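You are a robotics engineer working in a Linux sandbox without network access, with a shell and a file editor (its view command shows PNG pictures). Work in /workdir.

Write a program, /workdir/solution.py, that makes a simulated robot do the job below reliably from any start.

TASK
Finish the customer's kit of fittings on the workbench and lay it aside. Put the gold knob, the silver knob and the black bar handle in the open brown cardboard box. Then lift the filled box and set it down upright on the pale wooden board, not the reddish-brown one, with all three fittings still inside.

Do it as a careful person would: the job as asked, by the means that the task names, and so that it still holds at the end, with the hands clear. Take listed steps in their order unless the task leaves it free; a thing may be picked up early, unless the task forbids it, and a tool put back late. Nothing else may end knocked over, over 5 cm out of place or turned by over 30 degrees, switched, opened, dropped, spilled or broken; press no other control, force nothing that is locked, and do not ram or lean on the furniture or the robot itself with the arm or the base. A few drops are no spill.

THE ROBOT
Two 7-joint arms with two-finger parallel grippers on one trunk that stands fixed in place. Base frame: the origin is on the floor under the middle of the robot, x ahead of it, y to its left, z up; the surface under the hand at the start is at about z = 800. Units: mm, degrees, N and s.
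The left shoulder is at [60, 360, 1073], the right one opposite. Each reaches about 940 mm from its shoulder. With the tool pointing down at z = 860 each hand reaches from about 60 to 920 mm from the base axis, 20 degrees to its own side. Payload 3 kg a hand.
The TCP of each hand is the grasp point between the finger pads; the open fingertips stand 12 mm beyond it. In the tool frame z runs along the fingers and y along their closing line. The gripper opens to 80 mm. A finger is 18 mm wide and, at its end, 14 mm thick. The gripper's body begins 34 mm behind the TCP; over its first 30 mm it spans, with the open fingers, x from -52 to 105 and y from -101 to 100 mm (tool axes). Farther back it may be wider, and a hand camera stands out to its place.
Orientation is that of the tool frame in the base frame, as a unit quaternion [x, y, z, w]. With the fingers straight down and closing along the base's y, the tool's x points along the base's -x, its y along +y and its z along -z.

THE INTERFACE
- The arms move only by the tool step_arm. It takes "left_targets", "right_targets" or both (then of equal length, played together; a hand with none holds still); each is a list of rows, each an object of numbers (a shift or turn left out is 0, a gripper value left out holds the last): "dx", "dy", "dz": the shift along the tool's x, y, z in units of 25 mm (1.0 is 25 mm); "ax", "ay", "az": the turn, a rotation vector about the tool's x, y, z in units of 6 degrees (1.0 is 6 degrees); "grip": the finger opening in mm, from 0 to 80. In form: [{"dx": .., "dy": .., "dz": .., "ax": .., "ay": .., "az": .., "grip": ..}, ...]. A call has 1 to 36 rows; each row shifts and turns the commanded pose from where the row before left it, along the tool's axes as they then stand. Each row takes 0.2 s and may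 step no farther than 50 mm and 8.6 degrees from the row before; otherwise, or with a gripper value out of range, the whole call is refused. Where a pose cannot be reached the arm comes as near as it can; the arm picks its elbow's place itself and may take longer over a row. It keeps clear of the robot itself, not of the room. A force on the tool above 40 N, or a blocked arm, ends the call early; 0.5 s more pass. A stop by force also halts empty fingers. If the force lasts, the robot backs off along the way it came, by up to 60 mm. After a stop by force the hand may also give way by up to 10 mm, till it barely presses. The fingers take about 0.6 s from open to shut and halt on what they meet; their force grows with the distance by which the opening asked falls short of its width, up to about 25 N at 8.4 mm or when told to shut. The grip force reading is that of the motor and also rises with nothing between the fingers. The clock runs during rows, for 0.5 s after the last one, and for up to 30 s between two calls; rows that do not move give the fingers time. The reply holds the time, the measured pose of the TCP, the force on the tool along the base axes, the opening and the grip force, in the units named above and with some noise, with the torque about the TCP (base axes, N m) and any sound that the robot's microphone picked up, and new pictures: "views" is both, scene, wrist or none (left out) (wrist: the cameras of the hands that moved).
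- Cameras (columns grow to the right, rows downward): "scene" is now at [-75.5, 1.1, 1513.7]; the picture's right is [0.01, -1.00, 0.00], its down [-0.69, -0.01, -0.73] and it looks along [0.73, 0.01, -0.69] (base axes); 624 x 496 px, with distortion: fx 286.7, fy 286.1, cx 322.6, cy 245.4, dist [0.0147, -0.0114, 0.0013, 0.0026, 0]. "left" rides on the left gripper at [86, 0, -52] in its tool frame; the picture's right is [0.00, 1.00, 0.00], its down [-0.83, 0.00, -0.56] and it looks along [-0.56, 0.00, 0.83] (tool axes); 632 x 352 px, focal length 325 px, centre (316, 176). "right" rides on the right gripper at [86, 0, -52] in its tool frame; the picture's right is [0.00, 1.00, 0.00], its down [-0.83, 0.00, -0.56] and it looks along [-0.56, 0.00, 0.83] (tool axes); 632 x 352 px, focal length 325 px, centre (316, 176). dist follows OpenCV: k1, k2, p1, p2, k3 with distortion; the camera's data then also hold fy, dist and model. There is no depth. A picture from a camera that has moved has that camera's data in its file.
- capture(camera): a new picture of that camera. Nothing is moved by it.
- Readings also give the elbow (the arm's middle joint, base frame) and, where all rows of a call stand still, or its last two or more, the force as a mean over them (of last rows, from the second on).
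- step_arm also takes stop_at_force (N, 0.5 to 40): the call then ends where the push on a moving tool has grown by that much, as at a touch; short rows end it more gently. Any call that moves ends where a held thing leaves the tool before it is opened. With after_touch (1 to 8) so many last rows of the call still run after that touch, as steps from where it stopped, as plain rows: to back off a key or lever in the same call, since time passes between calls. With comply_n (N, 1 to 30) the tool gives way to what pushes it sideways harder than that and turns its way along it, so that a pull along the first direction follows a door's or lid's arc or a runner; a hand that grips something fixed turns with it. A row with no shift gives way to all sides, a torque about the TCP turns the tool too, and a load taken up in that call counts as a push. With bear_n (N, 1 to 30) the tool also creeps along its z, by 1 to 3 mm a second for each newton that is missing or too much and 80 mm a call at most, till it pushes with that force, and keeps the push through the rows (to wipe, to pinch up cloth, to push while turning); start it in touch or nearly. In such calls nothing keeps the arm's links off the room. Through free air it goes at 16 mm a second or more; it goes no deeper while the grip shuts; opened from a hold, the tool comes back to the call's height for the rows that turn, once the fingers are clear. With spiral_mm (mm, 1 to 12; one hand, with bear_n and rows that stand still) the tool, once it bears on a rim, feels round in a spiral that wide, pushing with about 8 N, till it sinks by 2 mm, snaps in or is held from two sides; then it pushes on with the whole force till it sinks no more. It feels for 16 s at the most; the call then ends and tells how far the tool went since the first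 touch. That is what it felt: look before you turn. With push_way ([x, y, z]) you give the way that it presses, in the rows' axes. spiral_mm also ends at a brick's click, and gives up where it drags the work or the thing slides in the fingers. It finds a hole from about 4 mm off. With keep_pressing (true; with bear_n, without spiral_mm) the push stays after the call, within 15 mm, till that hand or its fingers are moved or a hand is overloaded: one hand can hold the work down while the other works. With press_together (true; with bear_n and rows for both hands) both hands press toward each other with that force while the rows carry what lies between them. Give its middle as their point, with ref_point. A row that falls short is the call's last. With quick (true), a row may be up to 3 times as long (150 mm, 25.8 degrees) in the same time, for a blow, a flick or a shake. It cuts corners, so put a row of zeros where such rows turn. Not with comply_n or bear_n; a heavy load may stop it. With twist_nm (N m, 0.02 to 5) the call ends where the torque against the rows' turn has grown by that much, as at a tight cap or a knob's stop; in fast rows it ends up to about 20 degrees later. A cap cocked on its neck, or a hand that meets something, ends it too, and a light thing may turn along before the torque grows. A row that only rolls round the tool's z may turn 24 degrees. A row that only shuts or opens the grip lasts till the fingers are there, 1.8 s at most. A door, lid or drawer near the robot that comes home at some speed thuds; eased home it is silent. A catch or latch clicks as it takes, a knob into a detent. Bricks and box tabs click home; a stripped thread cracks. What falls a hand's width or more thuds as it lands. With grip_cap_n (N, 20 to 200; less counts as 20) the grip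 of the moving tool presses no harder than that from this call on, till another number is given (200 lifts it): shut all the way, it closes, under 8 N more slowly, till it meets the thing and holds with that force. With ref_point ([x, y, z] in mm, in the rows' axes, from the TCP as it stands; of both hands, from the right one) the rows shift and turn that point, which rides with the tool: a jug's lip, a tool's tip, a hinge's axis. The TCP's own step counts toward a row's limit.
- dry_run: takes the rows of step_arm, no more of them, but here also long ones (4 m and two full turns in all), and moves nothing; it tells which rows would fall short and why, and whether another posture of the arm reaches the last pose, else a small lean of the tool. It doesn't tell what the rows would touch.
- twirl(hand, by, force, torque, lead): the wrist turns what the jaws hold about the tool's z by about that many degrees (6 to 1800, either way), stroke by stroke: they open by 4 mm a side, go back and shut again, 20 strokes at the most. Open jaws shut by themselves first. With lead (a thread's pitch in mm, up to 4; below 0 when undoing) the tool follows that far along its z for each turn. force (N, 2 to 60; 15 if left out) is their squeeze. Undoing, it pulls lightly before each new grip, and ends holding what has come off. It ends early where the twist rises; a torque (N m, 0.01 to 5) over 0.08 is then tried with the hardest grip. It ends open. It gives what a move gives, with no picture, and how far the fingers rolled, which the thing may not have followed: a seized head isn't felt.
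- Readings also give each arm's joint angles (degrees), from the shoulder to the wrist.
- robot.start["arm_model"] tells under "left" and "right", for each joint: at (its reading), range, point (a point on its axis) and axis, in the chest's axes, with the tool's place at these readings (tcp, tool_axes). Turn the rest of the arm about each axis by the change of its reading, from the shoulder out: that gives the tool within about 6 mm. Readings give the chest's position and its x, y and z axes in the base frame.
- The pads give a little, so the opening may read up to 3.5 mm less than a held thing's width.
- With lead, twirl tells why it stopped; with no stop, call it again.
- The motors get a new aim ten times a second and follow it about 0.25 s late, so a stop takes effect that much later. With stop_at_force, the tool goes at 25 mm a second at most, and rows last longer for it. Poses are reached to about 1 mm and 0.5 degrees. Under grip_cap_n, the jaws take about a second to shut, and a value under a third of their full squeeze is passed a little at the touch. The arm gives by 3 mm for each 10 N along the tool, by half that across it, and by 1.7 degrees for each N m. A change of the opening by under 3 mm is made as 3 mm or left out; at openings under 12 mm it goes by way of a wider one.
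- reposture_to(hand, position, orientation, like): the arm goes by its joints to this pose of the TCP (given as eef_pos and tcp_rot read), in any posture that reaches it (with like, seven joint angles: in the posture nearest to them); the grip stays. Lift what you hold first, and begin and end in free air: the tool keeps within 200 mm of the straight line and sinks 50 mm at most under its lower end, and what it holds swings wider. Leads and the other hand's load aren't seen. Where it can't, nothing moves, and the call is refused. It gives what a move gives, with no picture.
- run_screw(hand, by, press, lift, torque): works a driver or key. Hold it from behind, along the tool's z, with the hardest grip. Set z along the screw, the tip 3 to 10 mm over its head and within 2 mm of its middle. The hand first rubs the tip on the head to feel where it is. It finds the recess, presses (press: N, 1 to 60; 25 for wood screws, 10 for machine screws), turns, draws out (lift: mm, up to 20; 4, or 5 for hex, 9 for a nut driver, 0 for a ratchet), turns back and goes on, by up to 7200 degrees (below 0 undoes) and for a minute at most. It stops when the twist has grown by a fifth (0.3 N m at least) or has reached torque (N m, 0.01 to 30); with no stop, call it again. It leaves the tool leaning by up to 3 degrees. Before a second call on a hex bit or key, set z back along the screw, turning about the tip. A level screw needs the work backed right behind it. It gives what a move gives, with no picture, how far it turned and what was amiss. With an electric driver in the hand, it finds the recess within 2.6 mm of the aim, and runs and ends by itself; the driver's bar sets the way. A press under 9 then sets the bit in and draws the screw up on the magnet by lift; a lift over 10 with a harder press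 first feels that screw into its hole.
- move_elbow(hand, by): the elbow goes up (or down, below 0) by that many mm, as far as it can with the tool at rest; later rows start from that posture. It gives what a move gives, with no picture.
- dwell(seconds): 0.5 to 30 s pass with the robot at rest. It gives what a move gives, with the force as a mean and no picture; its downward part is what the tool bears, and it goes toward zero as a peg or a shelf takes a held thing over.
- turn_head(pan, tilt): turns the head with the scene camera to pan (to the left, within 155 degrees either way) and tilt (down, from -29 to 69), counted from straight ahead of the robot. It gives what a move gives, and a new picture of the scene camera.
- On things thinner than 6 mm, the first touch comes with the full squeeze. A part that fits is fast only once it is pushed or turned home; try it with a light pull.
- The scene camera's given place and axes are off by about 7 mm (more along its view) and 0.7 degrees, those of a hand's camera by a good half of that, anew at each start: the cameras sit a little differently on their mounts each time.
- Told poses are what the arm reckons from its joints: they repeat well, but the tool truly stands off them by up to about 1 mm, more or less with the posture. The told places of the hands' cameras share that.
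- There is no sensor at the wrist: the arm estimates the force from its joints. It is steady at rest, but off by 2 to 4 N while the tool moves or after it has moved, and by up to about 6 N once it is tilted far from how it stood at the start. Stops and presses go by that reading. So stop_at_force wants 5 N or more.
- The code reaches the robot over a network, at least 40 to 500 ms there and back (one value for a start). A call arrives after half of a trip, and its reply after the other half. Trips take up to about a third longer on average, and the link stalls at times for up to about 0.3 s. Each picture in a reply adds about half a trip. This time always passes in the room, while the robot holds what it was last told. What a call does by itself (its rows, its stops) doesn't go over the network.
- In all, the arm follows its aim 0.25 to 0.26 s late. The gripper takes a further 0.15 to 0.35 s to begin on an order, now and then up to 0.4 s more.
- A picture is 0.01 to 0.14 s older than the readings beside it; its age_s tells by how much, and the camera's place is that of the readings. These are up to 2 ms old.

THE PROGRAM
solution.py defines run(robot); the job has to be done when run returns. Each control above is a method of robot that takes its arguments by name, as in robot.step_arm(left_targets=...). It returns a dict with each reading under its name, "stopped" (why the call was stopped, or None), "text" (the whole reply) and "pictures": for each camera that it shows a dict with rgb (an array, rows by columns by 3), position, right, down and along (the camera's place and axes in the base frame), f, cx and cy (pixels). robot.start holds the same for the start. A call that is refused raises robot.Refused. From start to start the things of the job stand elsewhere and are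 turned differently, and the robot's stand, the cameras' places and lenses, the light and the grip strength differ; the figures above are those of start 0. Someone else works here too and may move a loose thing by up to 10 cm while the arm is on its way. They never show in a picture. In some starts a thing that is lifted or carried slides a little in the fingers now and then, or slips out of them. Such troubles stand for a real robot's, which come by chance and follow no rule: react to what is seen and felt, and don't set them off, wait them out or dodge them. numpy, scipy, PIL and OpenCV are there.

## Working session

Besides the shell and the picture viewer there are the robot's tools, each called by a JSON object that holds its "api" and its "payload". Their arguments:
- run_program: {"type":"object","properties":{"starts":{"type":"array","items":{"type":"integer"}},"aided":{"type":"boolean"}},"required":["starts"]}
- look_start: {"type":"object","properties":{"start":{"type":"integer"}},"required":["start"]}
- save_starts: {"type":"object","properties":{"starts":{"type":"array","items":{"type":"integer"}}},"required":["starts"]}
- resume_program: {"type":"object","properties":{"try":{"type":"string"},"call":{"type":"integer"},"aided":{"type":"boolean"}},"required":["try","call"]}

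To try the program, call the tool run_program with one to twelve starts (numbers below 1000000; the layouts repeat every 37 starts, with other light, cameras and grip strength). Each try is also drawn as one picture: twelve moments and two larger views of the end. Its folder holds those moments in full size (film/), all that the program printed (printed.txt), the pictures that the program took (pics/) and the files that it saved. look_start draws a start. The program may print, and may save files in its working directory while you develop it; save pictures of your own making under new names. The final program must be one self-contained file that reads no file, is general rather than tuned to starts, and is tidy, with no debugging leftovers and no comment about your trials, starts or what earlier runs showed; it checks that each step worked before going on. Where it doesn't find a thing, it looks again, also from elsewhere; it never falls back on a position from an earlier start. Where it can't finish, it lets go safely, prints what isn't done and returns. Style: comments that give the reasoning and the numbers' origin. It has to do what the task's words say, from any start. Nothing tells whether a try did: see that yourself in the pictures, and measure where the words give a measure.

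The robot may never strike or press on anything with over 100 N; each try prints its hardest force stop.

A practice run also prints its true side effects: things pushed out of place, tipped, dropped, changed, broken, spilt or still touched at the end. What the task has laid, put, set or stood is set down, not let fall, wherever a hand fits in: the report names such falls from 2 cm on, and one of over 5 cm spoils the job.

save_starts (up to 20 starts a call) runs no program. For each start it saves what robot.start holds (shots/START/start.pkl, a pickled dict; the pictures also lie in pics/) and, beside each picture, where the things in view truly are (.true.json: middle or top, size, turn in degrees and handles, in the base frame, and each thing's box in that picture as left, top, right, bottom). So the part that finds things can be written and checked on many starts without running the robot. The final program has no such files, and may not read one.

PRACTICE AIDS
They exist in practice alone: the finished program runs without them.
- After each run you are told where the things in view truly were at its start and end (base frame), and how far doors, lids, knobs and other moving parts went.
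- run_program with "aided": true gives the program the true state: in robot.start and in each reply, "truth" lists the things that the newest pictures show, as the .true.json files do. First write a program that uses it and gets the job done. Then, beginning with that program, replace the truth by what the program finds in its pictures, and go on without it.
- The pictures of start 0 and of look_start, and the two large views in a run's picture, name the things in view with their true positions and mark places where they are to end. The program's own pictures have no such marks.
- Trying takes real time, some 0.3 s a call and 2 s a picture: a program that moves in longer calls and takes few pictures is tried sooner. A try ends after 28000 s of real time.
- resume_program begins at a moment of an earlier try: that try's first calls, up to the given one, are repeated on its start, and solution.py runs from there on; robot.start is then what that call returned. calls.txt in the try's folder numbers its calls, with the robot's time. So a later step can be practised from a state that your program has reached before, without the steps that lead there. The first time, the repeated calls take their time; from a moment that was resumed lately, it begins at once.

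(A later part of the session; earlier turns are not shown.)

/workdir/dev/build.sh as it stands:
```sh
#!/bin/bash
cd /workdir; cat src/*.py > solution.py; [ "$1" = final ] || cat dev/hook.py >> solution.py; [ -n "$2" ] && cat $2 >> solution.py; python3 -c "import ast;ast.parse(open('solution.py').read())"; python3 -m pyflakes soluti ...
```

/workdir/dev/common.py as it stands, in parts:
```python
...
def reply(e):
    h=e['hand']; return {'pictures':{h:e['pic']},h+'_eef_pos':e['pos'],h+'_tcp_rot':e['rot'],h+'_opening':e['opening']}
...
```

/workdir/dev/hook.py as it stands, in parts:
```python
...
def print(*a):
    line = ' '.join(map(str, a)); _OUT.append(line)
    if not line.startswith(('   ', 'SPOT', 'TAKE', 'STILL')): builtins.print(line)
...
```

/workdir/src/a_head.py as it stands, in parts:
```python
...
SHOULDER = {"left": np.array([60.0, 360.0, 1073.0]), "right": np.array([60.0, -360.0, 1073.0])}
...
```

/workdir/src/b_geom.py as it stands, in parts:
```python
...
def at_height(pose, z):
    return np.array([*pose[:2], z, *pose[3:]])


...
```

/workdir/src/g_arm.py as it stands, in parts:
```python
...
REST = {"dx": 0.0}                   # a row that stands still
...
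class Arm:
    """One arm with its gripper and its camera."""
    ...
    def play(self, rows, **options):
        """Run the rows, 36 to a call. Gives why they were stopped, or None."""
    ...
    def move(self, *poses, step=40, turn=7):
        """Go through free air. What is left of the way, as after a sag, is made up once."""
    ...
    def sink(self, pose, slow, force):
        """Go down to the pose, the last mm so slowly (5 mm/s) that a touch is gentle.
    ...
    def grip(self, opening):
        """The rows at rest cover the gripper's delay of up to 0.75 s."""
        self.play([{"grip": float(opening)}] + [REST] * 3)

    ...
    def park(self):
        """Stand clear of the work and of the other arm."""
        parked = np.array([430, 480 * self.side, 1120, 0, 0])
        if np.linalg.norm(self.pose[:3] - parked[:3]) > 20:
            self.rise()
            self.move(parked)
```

```bash
cd /workdir && grep -v "^   #" runs/008_start0/trace.txt | cut -c1-140; echo; grep -v "^   #" runs/008_start11/trace.txt | sed -n 6,32p | cut -c1-140; grep -B7 -m2 "Trying again: the right" runs/008_start11/trace.txt | cut -c1-150;  grep -B7 -m2 "Trying again: the right" runs/008_start5/trace.txt | cut -c1-150; grep -B4 -m2 "Trying again: the silver" runs/008_start11/trace.txt | cut -c1-150
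```

```text
SPOT box [660.1  -8.2 800.    0. ] lie0 sc 0.48 err 1.8 z [800.0, 880.0] tilt 0
SPOT board [ 842.  -248.   800.     7.3] lie0 sc 0.68 err 6.0 z [800.0, 812.0] tilt 0
SPOT gold knob [563.  307.5 800.    0. ] lie0 sc 0.61 err 1.8 z [800.0, 826.0] tilt 0
SPOT silver knob [ 562.5 -323.5  800.     0. ] lie0 sc 0.54 err 0.7 z [800.0, 826.0] tilt 0
SPOT bar handle [655.  187.7 800.  101.4] lie0 sc 0.48 err 2.9 z [800.0, 812.0] tilt 0
SPOT box [ 6.598e+02 -9.900e+00  8.000e+02 -4.000e-01] lie0 sc 0.59 err 0.2 z [800.0, 880.0] tilt 0
SPOT gold knob [563.8 309.2 800.    0. ] lie0 sc 0.61 err 0.3 z [800.0, 826.0] tilt 0
STILL True [[0.0, 0.0], [0.0, 0.0]]
TAKE gold knob left [  0.   0.  14. 270.   0.]
STILL True [[0.86, 0.18], [0.0, 0.0]]
SPOT gold knob [564.4 308.9 800.    0. ] lie0 sc 0.52 err 0.4 z [800.0, 826.0] tilt 0
STILL True [[0.85, 0.22], [0.99, 0.19]]
SPOT box [ 6.6e+02 -9.9e+00  8.0e+02 -3.0e-01] lie0 sc 0.59 err 0.1 z [800.0, 880.0] tilt 0
SPOT gold knob [640.6 -39.1 804.5   0. ] lie0 sc 0.62 err 0.4 z [804.0, 830.0] tilt 0
SPOT box [ 6.601e+02 -1.000e+01  8.000e+02 -4.000e-01] lie0 sc 0.60 err 0.1 z [800.0, 880.0] tilt 0
SPOT silver knob [ 562.3 -324.1  800.     0. ] lie0 sc 0.47 err 0.3 z [800.0, 826.0] tilt 0
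STILL True [[0.75, 0.22], [0.0, 0.0]]
TAKE silver knob right [  0.   0.  14. 135.   0.]
STILL True [[0.8, 0.19], [0.0, 0.0]]
SPOT silver knob [ 561.7 -324.2  800.     0. ] lie0 sc 0.41 err 0.4 z [800.0, 826.0] tilt 0
STILL True [[0.82, 0.26], [0.79, 0.21]]
SPOT box [659.4 -10.6 800.    0. ] lie0 sc 0.61 err 0.8 z [800.0, 880.0] tilt 0
SPOT silver knob [641.1  20.1 804.5   0. ] lie0 sc 0.52 err 0.2 z [804.0, 830.0] tilt 0
SPOT box [659.3 -10.5 800.    0. ] lie0 sc 0.60 err 0.8 z [800.0, 880.0] tilt 0
SPOT bar handle [656.6 190.1 800.  101.5] lie0 sc 0.41 err 1.8 z [800.0, 812.0] tilt 0
STILL True [[0.58, 0.43], [0.0, 0.0]]
TAKE bar handle left [  0.    0.   15.4 180.   10. ]
STILL True [[0.65, 0.19], [0.0, 0.0]]
SPOT bar handle [657.  189.5 800.  101.5] lie0 sc 0.56 err 1.2 z [800.0, 812.0] tilt 0
STILL True [[0.81, 0.14], [0.72, 0.31]]
SPOT box [ 6.595e+02 -9.500e+00  8.000e+02 -3.000e-01] lie0 sc 0.60 err 0.7 z [800.0, 880.0] tilt 0
SPOT bar handle [678.7 -17.6 804.5  69.3] lie0 sc 0.60 err 1.2 z [804.0, 816.0] tilt 0
SPOT box [ 6.597e+02 -9.700e+00  8.000e+02 -3.000e-01] lie0 sc 0.60 err 0.4 z [800.0, 880.0] tilt 0
SPOT board [ 835.3 -249.7  800.     7.1] lie0 sc 0.79 err 1.0 z [800.0, 812.0] tilt 0
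TAKE box right [ -3.1  97.8  55.3 180.   10. ]
STILL True [[0.77, 0.46], [0.0, 0.0]]
SPOT box [ 835.  -250.7  812.     7.2] lie0 sc 0.56 err 0.7 z [812.0, 892.0] tilt 0
SPOT board none
SPOT gold knob [ 819.3 -282.4  816.5    0. ] lie0 sc 0.56 err 0.8 z [816.0, 842.0] tilt 0
SPOT silver knob [ 812.  -222.1  816.5    0. ] lie0 sc 0.55 err 1.0 z [816.0, 842.0] tilt 0
SPOT bar handle [ 853.7 -256.4  816.5   77.3] lie0 sc 0.55 err 1.1 z [816.0, 828.0] tilt 0
Done: the filled box stands on the pale board.

SPOT box [ 8.496e+02 -8.220e+01  8.000e+02  5.000e-01] lie0 sc 0.51 err 0.7 z [800.0, 880.0] tilt 0
SPOT gold knob [590.5 270.  800.    0. ] lie0 sc 0.50 err 1.1 z [800.0, 826.0] tilt 0
STILL True [[0.0, 0.0], [0.0, 0.0]]
Shifting the box, to get the gold knob into it.
TAKE box right [  0.  -97.8  55.3 180.   10. ]
STILL False [[0.06, 0.46], [0.0, 0.0]]
Trying again: the box isn't where it was
SPOT box [786.1 -61.5 800.    0.9] lie0 sc 0.48 err 5.6 z [800.0, 880.0] tilt 0
SPOT box [788.3 -55.8 800.    1.2] lie0 sc 0.57 err 3.3 z [800.0, 880.0] tilt 0
SPOT gold knob [590.1 270.1 800.    0. ] lie0 sc 0.49 err 1.4 z [800.0, 826.0] tilt 0
STILL True [[0.75, 0.09], [0.0, 0.0]]
TAKE gold knob right [  0.    0.   16.4 210.   20. ]
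STILL True [[0.0, 0.0], [0.0, 0.0]]
SPOT gold knob [591.1 270.6 800.    0. ] lie0 sc 0.64 err 1.6 z [800.0, 826.0] tilt 0
Trying again: the right hand was stopped in row 4 (right hand): the held thing left the tool; the commanded pose is now the measured one
SPOT box [788.  -56.1 800.    1.2] lie0 sc 0.58 err 3.0 z [800.0, 880.0] tilt 0
SPOT gold knob [579.1 268.4 800.    0. ] lie0 sc 0.51 err 0.9 z [800.0, 826.0] tilt 0
STILL True [[0.76, 0.1], [0.0, 0.0]]
TAKE gold knob right [  0.    0.   16.4 210.   20. ]
STILL True [[0.0, 0.0], [0.0, 0.0]]
SPOT gold knob [580.4 268.9 800.    0. ] lie0 sc 0.65 err 1.0 z [800.0, 826.0] tilt 0
Trying again: the right hand was stopped in row 3 (right hand): the held thing left the tool; the commanded pose is now the measured one
SPOT box [788.  -55.8 800.    1.2] lie0 sc 0.58 err 3.0 z [800.0, 880.0] tilt 0
SPOT gold knob [585.4 271.9 800.    0. ] lie0 sc 0.51 err 1.1 z [800.0, 826.0] tilt 0
STILL True [[0.76, 0.09], [0.0, 0.0]]
TAKE gold knob right [  0.    0.   16.4 210.   20. ]
STILL True [[0.0, 0.0], [0.0, 0.0]]
   #12 t97 r n1 [591.1, 270.4, 931.2] op 46.1 F [0.9, 0.5, 2.5] T [-0.09, 0.33, -0.06]    PIC
STILL True [[0.0, 0.0], [0.0, 0.0]]
SPOT gold knob [591.1 270.6 800.    0. ] lie0 sc 0.64 err 1.6 z [800.0, 826.0] tilt 0
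   #13 t102 r n22 [590.2, 270.3, 823.8] op 46.1 F [1.5, 0.6, 1.0] T [-0.01, 0.13, 0.04] guard   
   #13 t104 r n9 [590.4, 270.2, 816.4] op 46.1 F [1.5, 1.1, 1.6] T [-0.24, 0.35, -0.01] guard   
   #13 t106 r n4 [590.7, 270.7, 817.8] op 27.8 F [1.4, 0.3, 2.7] T [-0.08, 0.24, -0.17]    
   #13 t108 r n25 [591.2, 270.3, 894.7] op 0.0 F [0.0, 0.0, 0.4] T [-0.11, 0.07, -0.16]  stopped in row 4 (right hand): the held thing left the tool; 
Trying again: the right hand was stopped in row 4 (right hand): the held thing left the tool; the commanded pose is now the measured one
--
   #15 t139 r n1 [579.2, 268.3, 930.2] op 46.1 F [1.9, -0.4, -0.3] T [0.02, 0.27, -0.03]    PIC
STILL True [[0.0, 0.0], [0.0, 0.0]]
SPOT gold knob [580.4 268.9 800.    0. ] lie0 sc 0.65 err 1.0 z [800.0, 826.0] tilt 0
   #16 t144 r n22 [578.3, 267.9, 822.6] op 46.1 F [-0.2, -0.7, 3.1] T [-0.05, 0.09, -0.12] guard   
   #16 t146 r n8 [579.3, 268.6, 815.9] op 46.1 F [-0.4, -0.3, 1.9] T [-0.05, 0.14, -0.07] guard   
   #16 t148 r n4 [579.2, 268.7, 817.1] op 27.7 F [0.2, 0.3, 3.8] T [-0.07, 0.06, -0.13]    
   #16 t150 r n25 [579.3, 268.9, 877.6] op 0.0 F [-0.9, -1.0, 1.3] T [0.07, 0.14, -0.11]  stopped in row 3 (right hand): the held thing left the tool;
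Trying again: the right hand was stopped in row 3 (right hand): the held thing left the tool; the commanded pose is now the measured one
   #12 t97 r n1 [686.9, -151.2, 930.6] op 46.1 F [-1.6, 0.1, 0.9] T [0.09, -0.17, 0.07]    PIC
STILL True [[0.53, 0.53], [1.03, 0.19]]
SPOT silver knob [ 688.6 -151.2  800.     0. ] lie0 sc 0.41 err 0.6 z [800.0, 826.0] tilt 0
   #13 t102 r n22 [686.9, -150.7, 821.2] op 46.1 F [-0.8, 0.3, 1.1] T [-0.1, -0.13, 0.05] guard   
   #13 t104 r n7 [685.9, -150.8, 814.4] op 46.1 F [-1.7, 1.6, 0.4] T [-0.19, -0.18, 0.12] guard   
   #13 t106 r n4 [685.9, -150.7, 814.4] op 29.1 F [-1.8, 1.6, 0.4] T [-0.17, -0.2, 0.15]    
   #13 t107 r n17 [685.9, -151.3, 914.8] op 0.0 F [-1.7, 0.5, 0.2] T [-0.3, -0.26, -0.09]  stopped in row 5 (right hand): the held thing left the tool
Trying again: the right hand was stopped in row 5 (right hand): the held thing left the tool; the commanded pose is now the measured one
   #33 t357 r n4 [629.4, -77.5, 929.9] op 45.6 F [0.7, -1.7, 1.6] T [0.11, 0.14, -0.01]    
   #33 t358 r n1 [629.3, -77.5, 929.9] op 45.6 F [0.6, -1.6, 1.7] T [0.09, 0.13, -0.02]    PIC
STILL True [[0.93, 0.18], [0.87, 0.5]]
SPOT silver knob none
Trying again: the silver knob isn't where it was
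--
   #36 t371 r n4 [629.1, -78.7, 930.4] op 45.6 F [0.6, -0.1, 3.1] T [-0.12, 0.21, -0.24]    
   #36 t372 r n1 [629.1, -78.7, 930.4] op 45.6 F [0.6, 0.0, 3.2] T [-0.13, 0.21, -0.25]    PIC
STILL True [[0.93, 0.18], [0.87, 0.5]]
SPOT silver knob none
Trying again: the silver knob isn't where it was
```

```bash
cd /workdir && cat > dev/e6.py <<'E'

def run(robot):
    arm = Arm(robot, 'left'); Arm(robot, 'right').park()
    def knob():
        T = [t for t in robot.capture(camera='left')['truth'] if 'knob' in t['name'] and t['centre'][1] > 100]
        return T[0] if T else None
    k = [t for t in robot.start['truth'] if 'knob' in t['name'] and t['centre'][1] > 100][0]
    for pitch, gap, shift in ((0,2,0),(0,0,0),(0,4,0),(20,2,0),(20,0,0),(20,0,4),(20,0,-3),(10,0,0),(30,0,0),(-10,0,0),(0,0,0)):
        z = 800 + gap + 12*np.cos(np.radians(pitch)) + 9*abs(np.sin(np.radians(pitch)))
        pose = np.array([*k['centre'][:2], z, -90, pitch]); pose[1] += shift
        arm.move(at_height(pose, 880)); arm.grip(46); arm.move(at_height(pose, z+8), step=15)
        touched = arm.sink(at_height(pose, z - 3*(gap == 0)), 20, 5); z0 = arm.pose[2]; F = arm.reply['left_wrist_force'][2]
        arm.grip(0); o = [arm.opening]; z1 = arm.pose[2]; ff = arm.reply['left_finger_force']
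        try:
            arm.move(at_height(pose, z+25), step=25); o.append(arm.opening)
            arm.move(pose + [0, 80, 25, 0, 0], at_height(pose, z+25), step=40); o.append(arm.opening)
            arm.play([REST]*10); o.append(arm.opening)
            arm.sink(at_height(pose, z-3), 12, 5)
        except Snag as s: o.append('LOST')
        arm.grip(46); arm.move(at_height(pose, 900))
        k = knob() or k
        builtins.print(f"p{pitch} gap{gap} sh{shift} touch {touched} dz {z0-z+gap:.1f} F {F} dz_closed {z1-z+gap:.1f} ff {ff}", o, k['centre'], k['tilt'])
E
dev/build.sh dev dev/e6.py
```

```text
1238 solution.py
```

{"api": "run_program", "payload": {"starts": [11,7], "aided": true}}

```text
start 11: the program ran to its end; ended at 263 s after 144 calls; force stops 0; side effects: none; picture: runs/009_start11/film.png
truly, at the start (base frame, mm): cabinet knob middle [591.0, 269.0, 813.0], turned -26.0 degrees; open order box middle [849.0, -82.0, 840.0], turned -179.0 degrees; bar handle middle [725.0, 297.0, 806.0], turned 119.0 degrees; cabinet knob middle [618.0, -79.0, 813.0], turned 17.0 degrees; pale shelf blank middle [756.0, -365.0, 806.0], turned -161.0 degrees; cotton rag middle [736.0, 465.0, 815.0], its own corners [[670.0, 389.0, 805.0], [645.0, 449.0, 801.0], [818.0, 488.0, 802.0], [822.0, 404.0, 801.0]], 30% lying open; small wax tin middle [840.0, 310.0, 812.0], turned 0.0 degrees
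truly, at the end (base frame, mm): cabinet knob middle [598.0, 270.0, 813.0], turned -18.0 degrees; open order box middle [849.0, -82.0, 840.0], turned -179.0 degrees; bar handle middle [725.0, 297.0, 806.0], turned 119.0 degrees; cabinet knob middle [618.0, -79.0, 813.0], turned 17.0 degrees; pale shelf blank middle [756.0, -365.0, 806.0], turned -161.0 degrees; cotton rag middle [736.0, 465.0, 815.0], its own corners [[670.0, 389.0, 805.0], [645.0, 449.0, 801.0], [818.0, 488.0, 802.0], [822.0, 404.0, 801.0]], 30% lying open; steel parts tray middle [950.0, 120.0, 811.0], turned -180.0 degrees; try square middle [990.0, 347.0, 808.0], turned 100.0 degrees
p0 gap2 sh0 touch False dz 2.1 F 1.1 dz_closed 2.7 ff 23.3 [27.7, 27.7, 27.7, 27.7] [592.0, 269.0, 813.0] 0
p0 gap0 sh0 touch True dz 0.0 F 2.5 dz_closed 0.0 ff 23.2 [29.1, 29.1, 29.1, 29.1] [593.0, 269.0, 813.0] 0
p0 gap4 sh0 touch False dz 4.0 F 1.3 dz_closed 3.9 ff 23.2 [27.0, 27.0, 27.0, 27.0] [594.0, 269.0, 813.0] 0
p20 gap2 sh0 touch False dz 1.3 F 1.4 dz_closed 1.2 ff 23.1 [28.0, 28.0, 28.0, 28.0] [594.0, 269.0, 813.0] 0
p20 gap0 sh0 touch True dz -0.2 F 0.7 dz_closed 0.0 ff 23.1 [29.0, 29.0, 29.0, 29.0] [595.0, 270.0, 813.0] 0
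p20 gap0 sh4 touch True dz -0.2 F 2.0 dz_closed -0.2 ff 23.3 [28.8, 28.8, 28.8, 28.8] [595.0, 270.0, 813.0] 0
p20 gap0 sh-3 touch True dz -0.1 F -0.4 dz_closed -0.1 ff 22.8 [28.6, 28.6, 28.6, 28.6] [596.0, 270.0, 813.0] 0
p10 gap0 sh0 touch True dz 0.0 F 1.5 dz_closed 0.0 ff 23.1 [28.6, 28.6, 28.6, 28.6] [596.0, 270.0, 813.0] 0
p30 gap0 sh0 touch True dz 0.0 F 0.7 dz_closed 0.0 ff 23.0 [28.8, 28.8, 28.8, 28.8] [596.0, 269.0, 813.0] 0
p-10 gap0 sh0 touch True dz 0.1 F 2.2 dz_closed 0.0 ff 22.6 [28.6, 28.6, 28.6, 28.6] [597.0, 270.0, 813.0] 0
p0 gap0 sh0 touch True dz 0.2 F 2.5 dz_closed 0.2 ff 23.2 [29.1, 29.1, 29.1, 29.1] [598.0, 270.0, 813.0] 0

start 7: the program ran to its end; ended at 278 s after 144 calls; force stops 0; side effects: none; picture: runs/009_start7/film.png
truly, at the start (base frame, mm): cabinet knob middle [607.0, 288.0, 813.0], turned 163.0 degrees; open order box middle [710.0, 40.0, 840.0], turned -180.0 degrees; bar handle middle [743.0, 248.0, 806.0], turned -93.0 degrees; cabinet knob middle [615.0, -292.0, 813.0], turned -35.0 degrees; pale shelf blank middle [845.0, -285.0, 806.0], turned 125.0 degrees; cotton rag middle [736.0, 415.0, 815.0], its own corners [[670.0, 339.0, 805.0], [645.0, 399.0, 801.0], [818.0, 438.0, 802.0], [822.0, 354.0, 801.0]], 30% lying open; small wax tin middle [840.0, 260.0, 812.0], turned 0.0 degrees
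truly, at the end (base frame, mm): cabinet knob middle [607.0, 288.0, 813.0], turned 162.0 degrees; open order box middle [710.0, 40.0, 840.0], turned -180.0 degrees; bar handle middle [743.0, 248.0, 806.0], turned -93.0 degrees; cabinet knob middle [615.0, -292.0, 813.0], turned -35.0 degrees; pale shelf blank middle [845.0, -285.0, 806.0], turned 125.0 degrees; cotton rag middle [736.0, 415.0, 815.0], its own corners [[670.0, 339.0, 805.0], [645.0, 399.0, 801.0], [818.0, 438.0, 802.0], [822.0, 354.0, 801.0]], 30% lying open; small wax tin middle [840.0, 260.0, 812.0], turned 0.0 degrees; try square middle [990.0, 297.0, 808.0], turned 100.0 degrees; steel parts tray middle [950.0, 70.0, 811.0], turned -180.0 degrees
p0 gap2 sh0 touch False dz 1.9 F -0.2 dz_closed 1.9 ff 23.1 [28.2, 28.2, 28.2, 28.2] [607.0, 288.0, 813.0] 0
p0 gap0 sh0 touch True dz 0.2 F 0.3 dz_closed 0.2 ff 22.3 [29.0, 29.0, 29.0, 29.0] [607.0, 288.0, 813.0] 0
p0 gap4 sh0 touch False dz 4.0 F -0.4 dz_closed 4.0 ff 22.7 [27.2, 27.2, 27.0, 27.0] [607.0, 288.0, 813.0] 0
p20 gap2 sh0 touch False dz 2.6 F 0.2 dz_closed 2.6 ff 23.2 [27.5, 27.5, 27.5, 27.5] [606.0, 288.0, 813.0] 0
p20 gap0 sh0 touch True dz 0.4 F -0.5 dz_closed 0.4 ff 22.5 [28.8, 28.8, 28.8, 28.8] [607.0, 288.0, 813.0] 0
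p20 gap0 sh4 touch True dz 0.4 F 1.2 dz_closed 0.3 ff 22.9 [29.0, 29.0, 29.0, 29.0] [606.0, 288.0, 813.0] 0
p20 gap0 sh-3 touch True dz 0.4 F 0.2 dz_closed 0.4 ff 23.6 [28.5, 28.5, 28.5, 28.5] [606.0, 289.0, 813.0] 0
p10 gap0 sh0 touch True dz 0.5 F -0.1 dz_closed 0.4 ff 23.2 [28.5, 28.5, 28.5, 28.5] [606.0, 289.0, 813.0] 0
p30 gap0 sh0 touch True dz 0.3 F 1.5 dz_closed 0.3 ff 23.1 [28.8, 28.8, 28.8, 28.8] [606.0, 289.0, 813.0] 0
p-10 gap0 sh0 touch True dz 0.4 F -0.2 dz_closed 0.3 ff 23.2 [28.5, 28.5, 28.5, 28.5] [606.0, 289.0, 813.0] 0
p0 gap0 sh0 touch True dz 0.6 F 0.2 dz_closed 0.6 ff 23.0 [29.0, 29.0, 29.0, 29.0] [607.0, 288.0, 813.0] 0
```

```bash
cd /workdir && cat > dev/e6.py <<'E'

def run(robot):
    A = {h: Arm(robot, h) for h in SHOULDER}
    k = [t for t in robot.start['truth'] if 'knob' in t['name'] and t['centre'][1] > 100][0]
    for hand, yaw, pitch, gap, step in (('right',210,20,2,25),('right',210,20,0,25),('right',210,20,2,8),('right',210,20,0,25),('right',210,20,2,25),('left',-90,0,2,25),('left',-90,20,2,25),('left',-90,20,0,25),('left',-90,20,4,25),('left',-90,0,0,25)):
        arm = A[hand]; A['left' if hand == 'right' else 'right'].park()
        z = 800 + gap + 12*np.cos(np.radians(pitch)) + 9*abs(np.sin(np.radians(pitch)))
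        pose = np.array([*k['centre'][:2], z, yaw, pitch])
        arm.move(at_height(pose, 930)); arm.grip(46); arm.move(at_height(pose, z+8), step=15)
        touched = arm.sink(at_height(pose, z - 3*(gap == 0)), 20, 5); z0 = arm.pose[2]
        arm.grip(0); o = [arm.opening]; z1 = arm.pose[2]; j = arm.reply[hand+'_joint angles']
        try:
            arm.move(at_height(pose, 930), step=step); o.append(arm.opening)
            arm.move(at_height(pose, 930) + [0, -80, 0, 0, 0], at_height(pose, 930), step=25); o.append(arm.opening)
            arm.move(at_height(pose, z+20), step=25); o.append(arm.opening)
            arm.sink(at_height(pose, z-3), 12, 5)
        except Snag as s: o.append(f'LOST {arm.pose.round()}')
        arm.grip(46); arm.move(at_height(pose, 930))
        T = [t for t in robot.capture(camera=hand)['truth'] if 'knob' in t['name'] and t['centre'][1] > 100]; k = T[0] if T else k
        builtins.print(f"{hand} p{pitch} gap{gap} st{step} dz {z0-z+gap:.1f} {z1-z+gap:.1f}", o, k['centre'], k['tilt'], np.round(j).astype(int))
E
dev/build.sh dev dev/e6.py
```

```text
1236 solution.py
```

{"api": "run_program", "payload": {"starts": [11], "aided": true}}

```text
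start 11: the program ran to its end; ended at 247 s after 125 calls; force stops 0; side effects: none; picture: runs/010_start11/film.png
truly, at the start (base frame, mm): cabinet knob middle [591.0, 269.0, 813.0], turned -26.0 degrees; open order box middle [849.0, -82.0, 840.0], turned -179.0 degrees; bar handle middle [725.0, 297.0, 806.0], turned 119.0 degrees; cabinet knob middle [618.0, -79.0, 813.0], turned 17.0 degrees; pale shelf blank middle [756.0, -365.0, 806.0], turned -161.0 degrees; cotton rag middle [736.0, 465.0, 815.0], its own corners [[670.0, 389.0, 805.0], [645.0, 449.0, 801.0], [818.0, 488.0, 802.0], [822.0, 404.0, 801.0]], 30% lying open; small wax tin middle [840.0, 310.0, 812.0], turned 0.0 degrees
truly, at the end (base frame, mm): cabinet knob middle [642.0, 284.0, 813.0], turned -53.0 degrees; open order box middle [849.0, -82.0, 840.0], turned -179.0 degrees; bar handle middle [725.0, 297.0, 806.0], turned 119.0 degrees; cabinet knob middle [618.0, -79.0, 813.0], turned 17.0 degrees; pale shelf blank middle [756.0, -365.0, 806.0], turned -161.0 degrees; small wax tin middle [840.0, 310.0, 812.0], turned 0.0 degrees; cotton rag middle [736.0, 465.0, 815.0], its own corners [[670.0, 389.0, 805.0], [645.0, 449.0, 801.0], [818.0, 488.0, 802.0], [822.0, 404.0, 801.0]], 30% lying open; steel parts tray middle [950.0, 120.0, 811.0], turned -180.0 degrees; try square middle [990.0, 347.0, 808.0], turned 100.0 degrees
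right p20 gap2 st25 dz 2.6 6.9 [25.3, 'LOST [ 592.  268.  873. -150.   20.]'] [613.0, 276.0, 813.0] 0 [  34   66   27   62  -45   42 -137]
right p20 gap0 st25 dz 1.0 1.5 [28.6, 'LOST [ 613.  276.  877. -150.   20.]'] [629.0, 283.0, 813.0] 0 [  36   71   26   52  -42   45 -142]
right p20 gap2 st8 dz 1.4 4.0 [27.0, 17.3, 17.3, 17.3] [636.0, 286.0, 813.0] 0 [  39   78   26   39  -39   50 -147]
right p20 gap0 st25 dz 0.8 0.8 [28.5, 28.5, 28.3, 28.3] [638.0, 286.0, 813.0] 0 [  51   82   -6   27   -1   52 -158]
right p20 gap2 st25 dz 3.8 4.1 [26.7, 26.7, 26.7, 26.7] [639.0, 285.0, 813.0] 0 [  51   82   -6   27   -2   52 -158]
left p0 gap2 st25 dz 1.4 2.7 [27.5, 27.5, 27.5, 27.5] [640.0, 285.0, 813.0] 0 [ 11  29  -3 119   3  31 -84]
left p20 gap2 st25 dz 3.1 2.6 [27.5, 27.5, 27.5, 27.5] [640.0, 284.0, 813.0] 0 [ 20  32  -9 115 -24  41 -59]
left p20 gap0 st25 dz -0.1 -0.1 [28.8, 28.8, 28.8, 28.8] [641.0, 284.0, 813.0] 0 [ 20  32  -9 115 -24  40 -59]
left p20 gap4 st25 dz 3.7 3.7 [26.9, 26.9, 26.9, 26.9] [641.0, 285.0, 813.0] 0 [ 18  31  -8 115 -24  40 -58]
left p0 gap0 st25 dz 0.1 0.1 [29.1, 29.1, 29.1, 29.1] [642.0, 284.0, 813.0] 0 [  8  30   0 119   0  31 -83]
```

```bash
cd /workdir && python3 - <<'E'
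s=open('dev/e6.py').read()
a=s.index("(('right',210"); b=s.index(":\n        arm = A")
s=s[:a]+"(('right',210,20,2,25),('right',210,20,0,25),('right',210,20,2,25),('right',210,20,0,25))"+s[b:]
s=s.replace("        arm.grip(0); o","        zs = []\n        for _ in range(3): arm.play([REST]); zs.append(arm.pose[:3].round(1).tolist())\n        if gap: builtins.print(zs)\n        arm.grip(0); o")
open('dev/e6.py','w').write(s)
E
dev/build.sh dev dev/e6.py
```

```text
1239 solution.py
```

{"api": "run_program", "payload": {"starts": [48,85], "aided": true}}

```text
start 48: the program ran to its end; ended at 115 s after 65 calls; force stops 0; side effects: none; picture: runs/011_start48/film.png
truly, at the start (base frame, mm): cabinet knob middle [591.0, 269.0, 813.0], turned -26.0 degrees; open order box middle [849.0, -82.0, 840.0], turned -179.0 degrees; bar handle middle [725.0, 297.0, 806.0], turned 119.0 degrees; cabinet knob middle [618.0, -79.0, 813.0], turned 17.0 degrees; pale shelf blank middle [756.0, -365.0, 806.0], turned -161.0 degrees
truly, at the end (base frame, mm): cabinet knob middle [581.0, 188.0, 813.0], turned -30.0 degrees; open order box middle [849.0, -82.0, 840.0], turned -179.0 degrees; bar handle middle [725.0, 297.0, 806.0], turned 119.0 degrees; cabinet knob middle [618.0, -79.0, 813.0], turned 17.0 degrees; pale shelf blank middle [756.0, -365.0, 806.0], turned -161.0 degrees; small wax tin middle [840.0, 310.0, 812.0], turned 0.0 degrees; cotton rag middle [736.0, 465.0, 815.0], its own corners [[670.0, 389.0, 805.0], [645.0, 449.0, 801.0], [818.0, 488.0, 802.0], [822.0, 404.0, 801.0]], 30% lying open; steel parts tray middle [950.0, 120.0, 811.0], turned -180.0 degrees; try square middle [990.0, 347.0, 808.0], turned 100.0 degrees
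[[591.2, 269.6, 816.7], [591.2, 269.6, 816.7], [591.2, 269.6, 816.7]]
right p20 gap2 st25 dz 2.2 2.3 [0.0, 0.0, 0.0, 0.0] [580.0, 185.0, 813.0] 0 [  33   66   28   63  -46   42 -137]
right p20 gap0 st25 dz 0.4 0.4 [29.2, 29.2, 29.2, 29.2] [580.0, 186.0, 813.0] 0 [  25   53   26   88  -49   30 -132]
[[579.7, 186.2, 816.1], [579.7, 186.3, 816.1], [579.7, 186.3, 816.1]]
right p20 gap2 st25 dz 1.7 1.7 [28.3, 28.3, 28.3, 28.3] [580.0, 187.0, 813.0] 0 [  25   53   26   88  -49   31 -133]
right p20 gap0 st25 dz 0.3 0.3 [29.2, 29.2, 29.2, 29.2] [581.0, 188.0, 813.0] 0 [  25   53   26   87  -49   31 -132]

start 85: the program ran to its end; ended at 113 s after 65 calls; force stops 0; side effects: none; picture: runs/011_start85/film.png
truly, at the start (base frame, mm): cabinet knob middle [591.0, 269.0, 813.0], turned -26.0 degrees; open order box middle [849.0, -82.0, 840.0], turned -179.0 degrees; bar handle middle [725.0, 297.0, 806.0], turned 119.0 degrees; cabinet knob middle [618.0, -79.0, 813.0], turned 17.0 degrees; pale shelf blank middle [756.0, -365.0, 806.0], turned -161.0 degrees; small wax tin middle [840.0, 310.0, 812.0], turned 0.0 degrees; cotton rag middle [736.0, 465.0, 815.0], its own corners [[670.0, 389.0, 805.0], [645.0, 449.0, 801.0], [818.0, 488.0, 802.0], [822.0, 404.0, 801.0]], 30% lying open; steel parts tray middle [950.0, 120.0, 811.0], turned -180.0 degrees; try square middle [990.0, 347.0, 808.0], turned 100.0 degrees
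truly, at the end (base frame, mm): cabinet knob middle [591.0, 271.0, 813.0], turned -27.0 degrees; open order box middle [849.0, -82.0, 840.0], turned -179.0 degrees; bar handle middle [725.0, 297.0, 806.0], turned 119.0 degrees; cabinet knob middle [618.0, -79.0, 813.0], turned 17.0 degrees; cotton rag middle [736.0, 465.0, 815.0], its own corners [[670.0, 389.0, 805.0], [645.0, 449.0, 801.0], [818.0, 488.0, 802.0], [822.0, 404.0, 801.0]], 30% lying open; small wax tin middle [840.0, 310.0, 812.0], turned 0.0 degrees; steel parts tray middle [950.0, 120.0, 811.0], turned -180.0 degrees; try square middle [990.0, 347.0, 808.0], turned 100.0 degrees
[[591.0, 269.0, 817.2], [591.0, 269.0, 817.1], [591.0, 269.0, 817.1]]
right p20 gap2 st25 dz 2.6 2.6 [27.5, 27.5, 27.5, 27.5] [591.0, 270.0, 813.0] 0 [  33   66   28   63  -46   42 -137]
right p20 gap0 st25 dz 0.1 0.1 [28.9, 28.7, 28.7, 28.7] [590.0, 270.0, 813.0] 0 [  34   66   26   62  -45   41 -137]
[[589.1, 269.7, 816.8], [589.1, 269.7, 816.8], [589.1, 269.7, 816.8]]
right p20 gap2 st25 dz 2.3 2.3 [27.5, 27.5, 27.5, 27.5] [591.0, 271.0, 813.0] 0 [  35   65   26   63  -44   41 -137]
right p20 gap0 st25 dz 0.4 0.4 [28.7, 28.7, 28.7, 28.7] [591.0, 271.0, 813.0] 0 [  36   66   25   62  -43   42 -138]
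```

```bash
cd /workdir && cat > dev/e6.py <<'E'

def run(robot):
    A = {h: Arm(robot, h) for h in SHOULDER}
    K = {'g': [591, 269], 's': [618, -79]}
    for n, hand, yaw, pitch, gap in (('g','left',-90,20,2),('g','left',-150,20,2),('g','left',-150,0,2),('s','right',0,0,2),('s','right',0,0,0),('s','right',180,20,2),('s','right',180,20,0),('s','right',150,20,2),('g','right',210,20,0),('g','right',210,20,2),('g','right',210,20,2),('g','right',210,20,0)):
        arm = A[hand]; A['left' if hand == 'right' else 'right'].park()
        z = 800 + gap + 12*np.cos(np.radians(pitch)) + 9*abs(np.sin(np.radians(pitch)))
        if n == 's' and yaw: continue
        pose = np.array([*K[n], z, yaw, pitch])
        arm.move(at_height(pose, 930)); arm.grip(46)
        T = [t for t in robot.capture(camera=hand)['truth'] if 'knob' in t['name'] and (t['centre'][1] > 100) == (n == 'g')]
        if T: K[n] = T[0]['centre'][:2]; pose[:2] = K[n]
        arm.move(at_height(pose, 930), at_height(pose, z+8), step=15)
        touched = arm.sink(at_height(pose, z - 3*(gap == 0)), 20, 5); z0 = arm.pose[2]; F0 = arm.reply[hand+'_wrist_force']
        arm.grip(0); o = [arm.opening]; z1 = arm.pose[2]; j = arm.reply[hand+'_joint angles']; F = arm.reply[hand+'_wrist_force']
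        try:
            arm.move(at_height(pose, 930), step=25); o.append(arm.opening)
            arm.move(at_height(pose, z+20), step=25); o.append(arm.opening)
            arm.sink(at_height(pose, z-3), 12, 5)
        except Snag as s: o.append(f'LOST {arm.pose[2]:.0f}')
        arm.grip(46); arm.move(at_height(pose, 930))
        builtins.print(f"{n} {K[n]} {hand} p{pitch} gap{gap} dz {z0-z+gap:.1f} {z1-z+gap:.1f} Fz {F0[2]} {F[2]}", o, np.round(j).astype(int))
E
dev/build.sh dev dev/e6.py
```

```text
1238 solution.py
```

{"api": "run_program", "payload": {"starts": [11], "aided": true}}

```text
start 11: the program ran to its end; ended at 204 s after 105 calls; force stops 0; side effects: none; picture: runs/012_start11/film.png
truly, at the start (base frame, mm): cabinet knob middle [591.0, 269.0, 813.0], turned -26.0 degrees; open order box middle [849.0, -82.0, 840.0], turned -179.0 degrees; bar handle middle [725.0, 297.0, 806.0], turned 119.0 degrees; cabinet knob middle [618.0, -79.0, 813.0], turned 17.0 degrees; pale shelf blank middle [756.0, -365.0, 806.0], turned -161.0 degrees; cotton rag middle [736.0, 465.0, 815.0], its own corners [[670.0, 389.0, 805.0], [645.0, 449.0, 801.0], [818.0, 488.0, 802.0], [822.0, 404.0, 801.0]], 30% lying open; small wax tin middle [840.0, 310.0, 812.0], turned 0.0 degrees
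truly, at the end (base frame, mm): cabinet knob middle [601.0, 280.0, 813.0], turned -6.0 degrees; open order box middle [849.0, -82.0, 840.0], turned -179.0 degrees; bar handle middle [725.0, 297.0, 806.0], turned 119.0 degrees; cabinet knob middle [617.0, -81.0, 813.0], turned 17.0 degrees; cotton rag middle [736.0, 465.0, 815.0], its own corners [[670.0, 389.0, 805.0], [645.0, 449.0, 801.0], [818.0, 488.0, 802.0], [822.0, 404.0, 801.0]], 30% lying open; steel parts tray middle [950.0, 120.0, 811.0], turned -180.0 degrees
g [591.0, 269.0] left p20 gap2 dz 2.6 4.2 Fz 0.6 3.8 [26.6, 'LOST 872'] [ 10  26   3 124 -34  40 -48]
g [592.0, 277.0] left p20 gap2 dz 2.0 2.7 Fz 2.1 3.2 [27.8, 'LOST 873'] [  7  23  -2 133 -58  14 -88]
g [600.0, 281.0] left p0 gap2 dz 2.0 1.8 Fz 2.1 2.0 [28.2, 28.0, 28.0] [  -4   26   11  127  -11   28 -134]
s [618.0, -79.0] right p0 gap2 dz 2.4 2.4 Fz 1.3 1.2 [29.6, 29.6, 29.6] [ 21  35   6 110  -7  36  31]
s [618.0, -81.0] right p0 gap0 dz 1.0 0.9 Fz 1.3 1.0 [30.2, 30.2, 30.2] [ 21  35   6 110  -6  35  30]
g [600.0, 281.0] right p20 gap0 dz 0.9 0.9 Fz 1.7 1.6 [28.8, 28.8, 28.8] [  35   71   30   55  -47   45 -139]
g [601.0, 281.0] right p20 gap2 dz 1.4 1.3 Fz 2.1 2.0 [28.5, 28.5, 28.5] [  36   70   28   54  -45   45 -140]
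g [601.0, 281.0] right p20 gap2 dz 2.0 2.1 Fz 2.8 2.8 [28.2, 28.2, 28.2] [  36   70   26   54  -43   45 -140]
g [601.0, 280.0] right p20 gap0 dz 0.8 0.8 Fz 2.0 1.7 [28.8, 28.8, 28.8] [  37   70   25   55  -42   43 -140]
```

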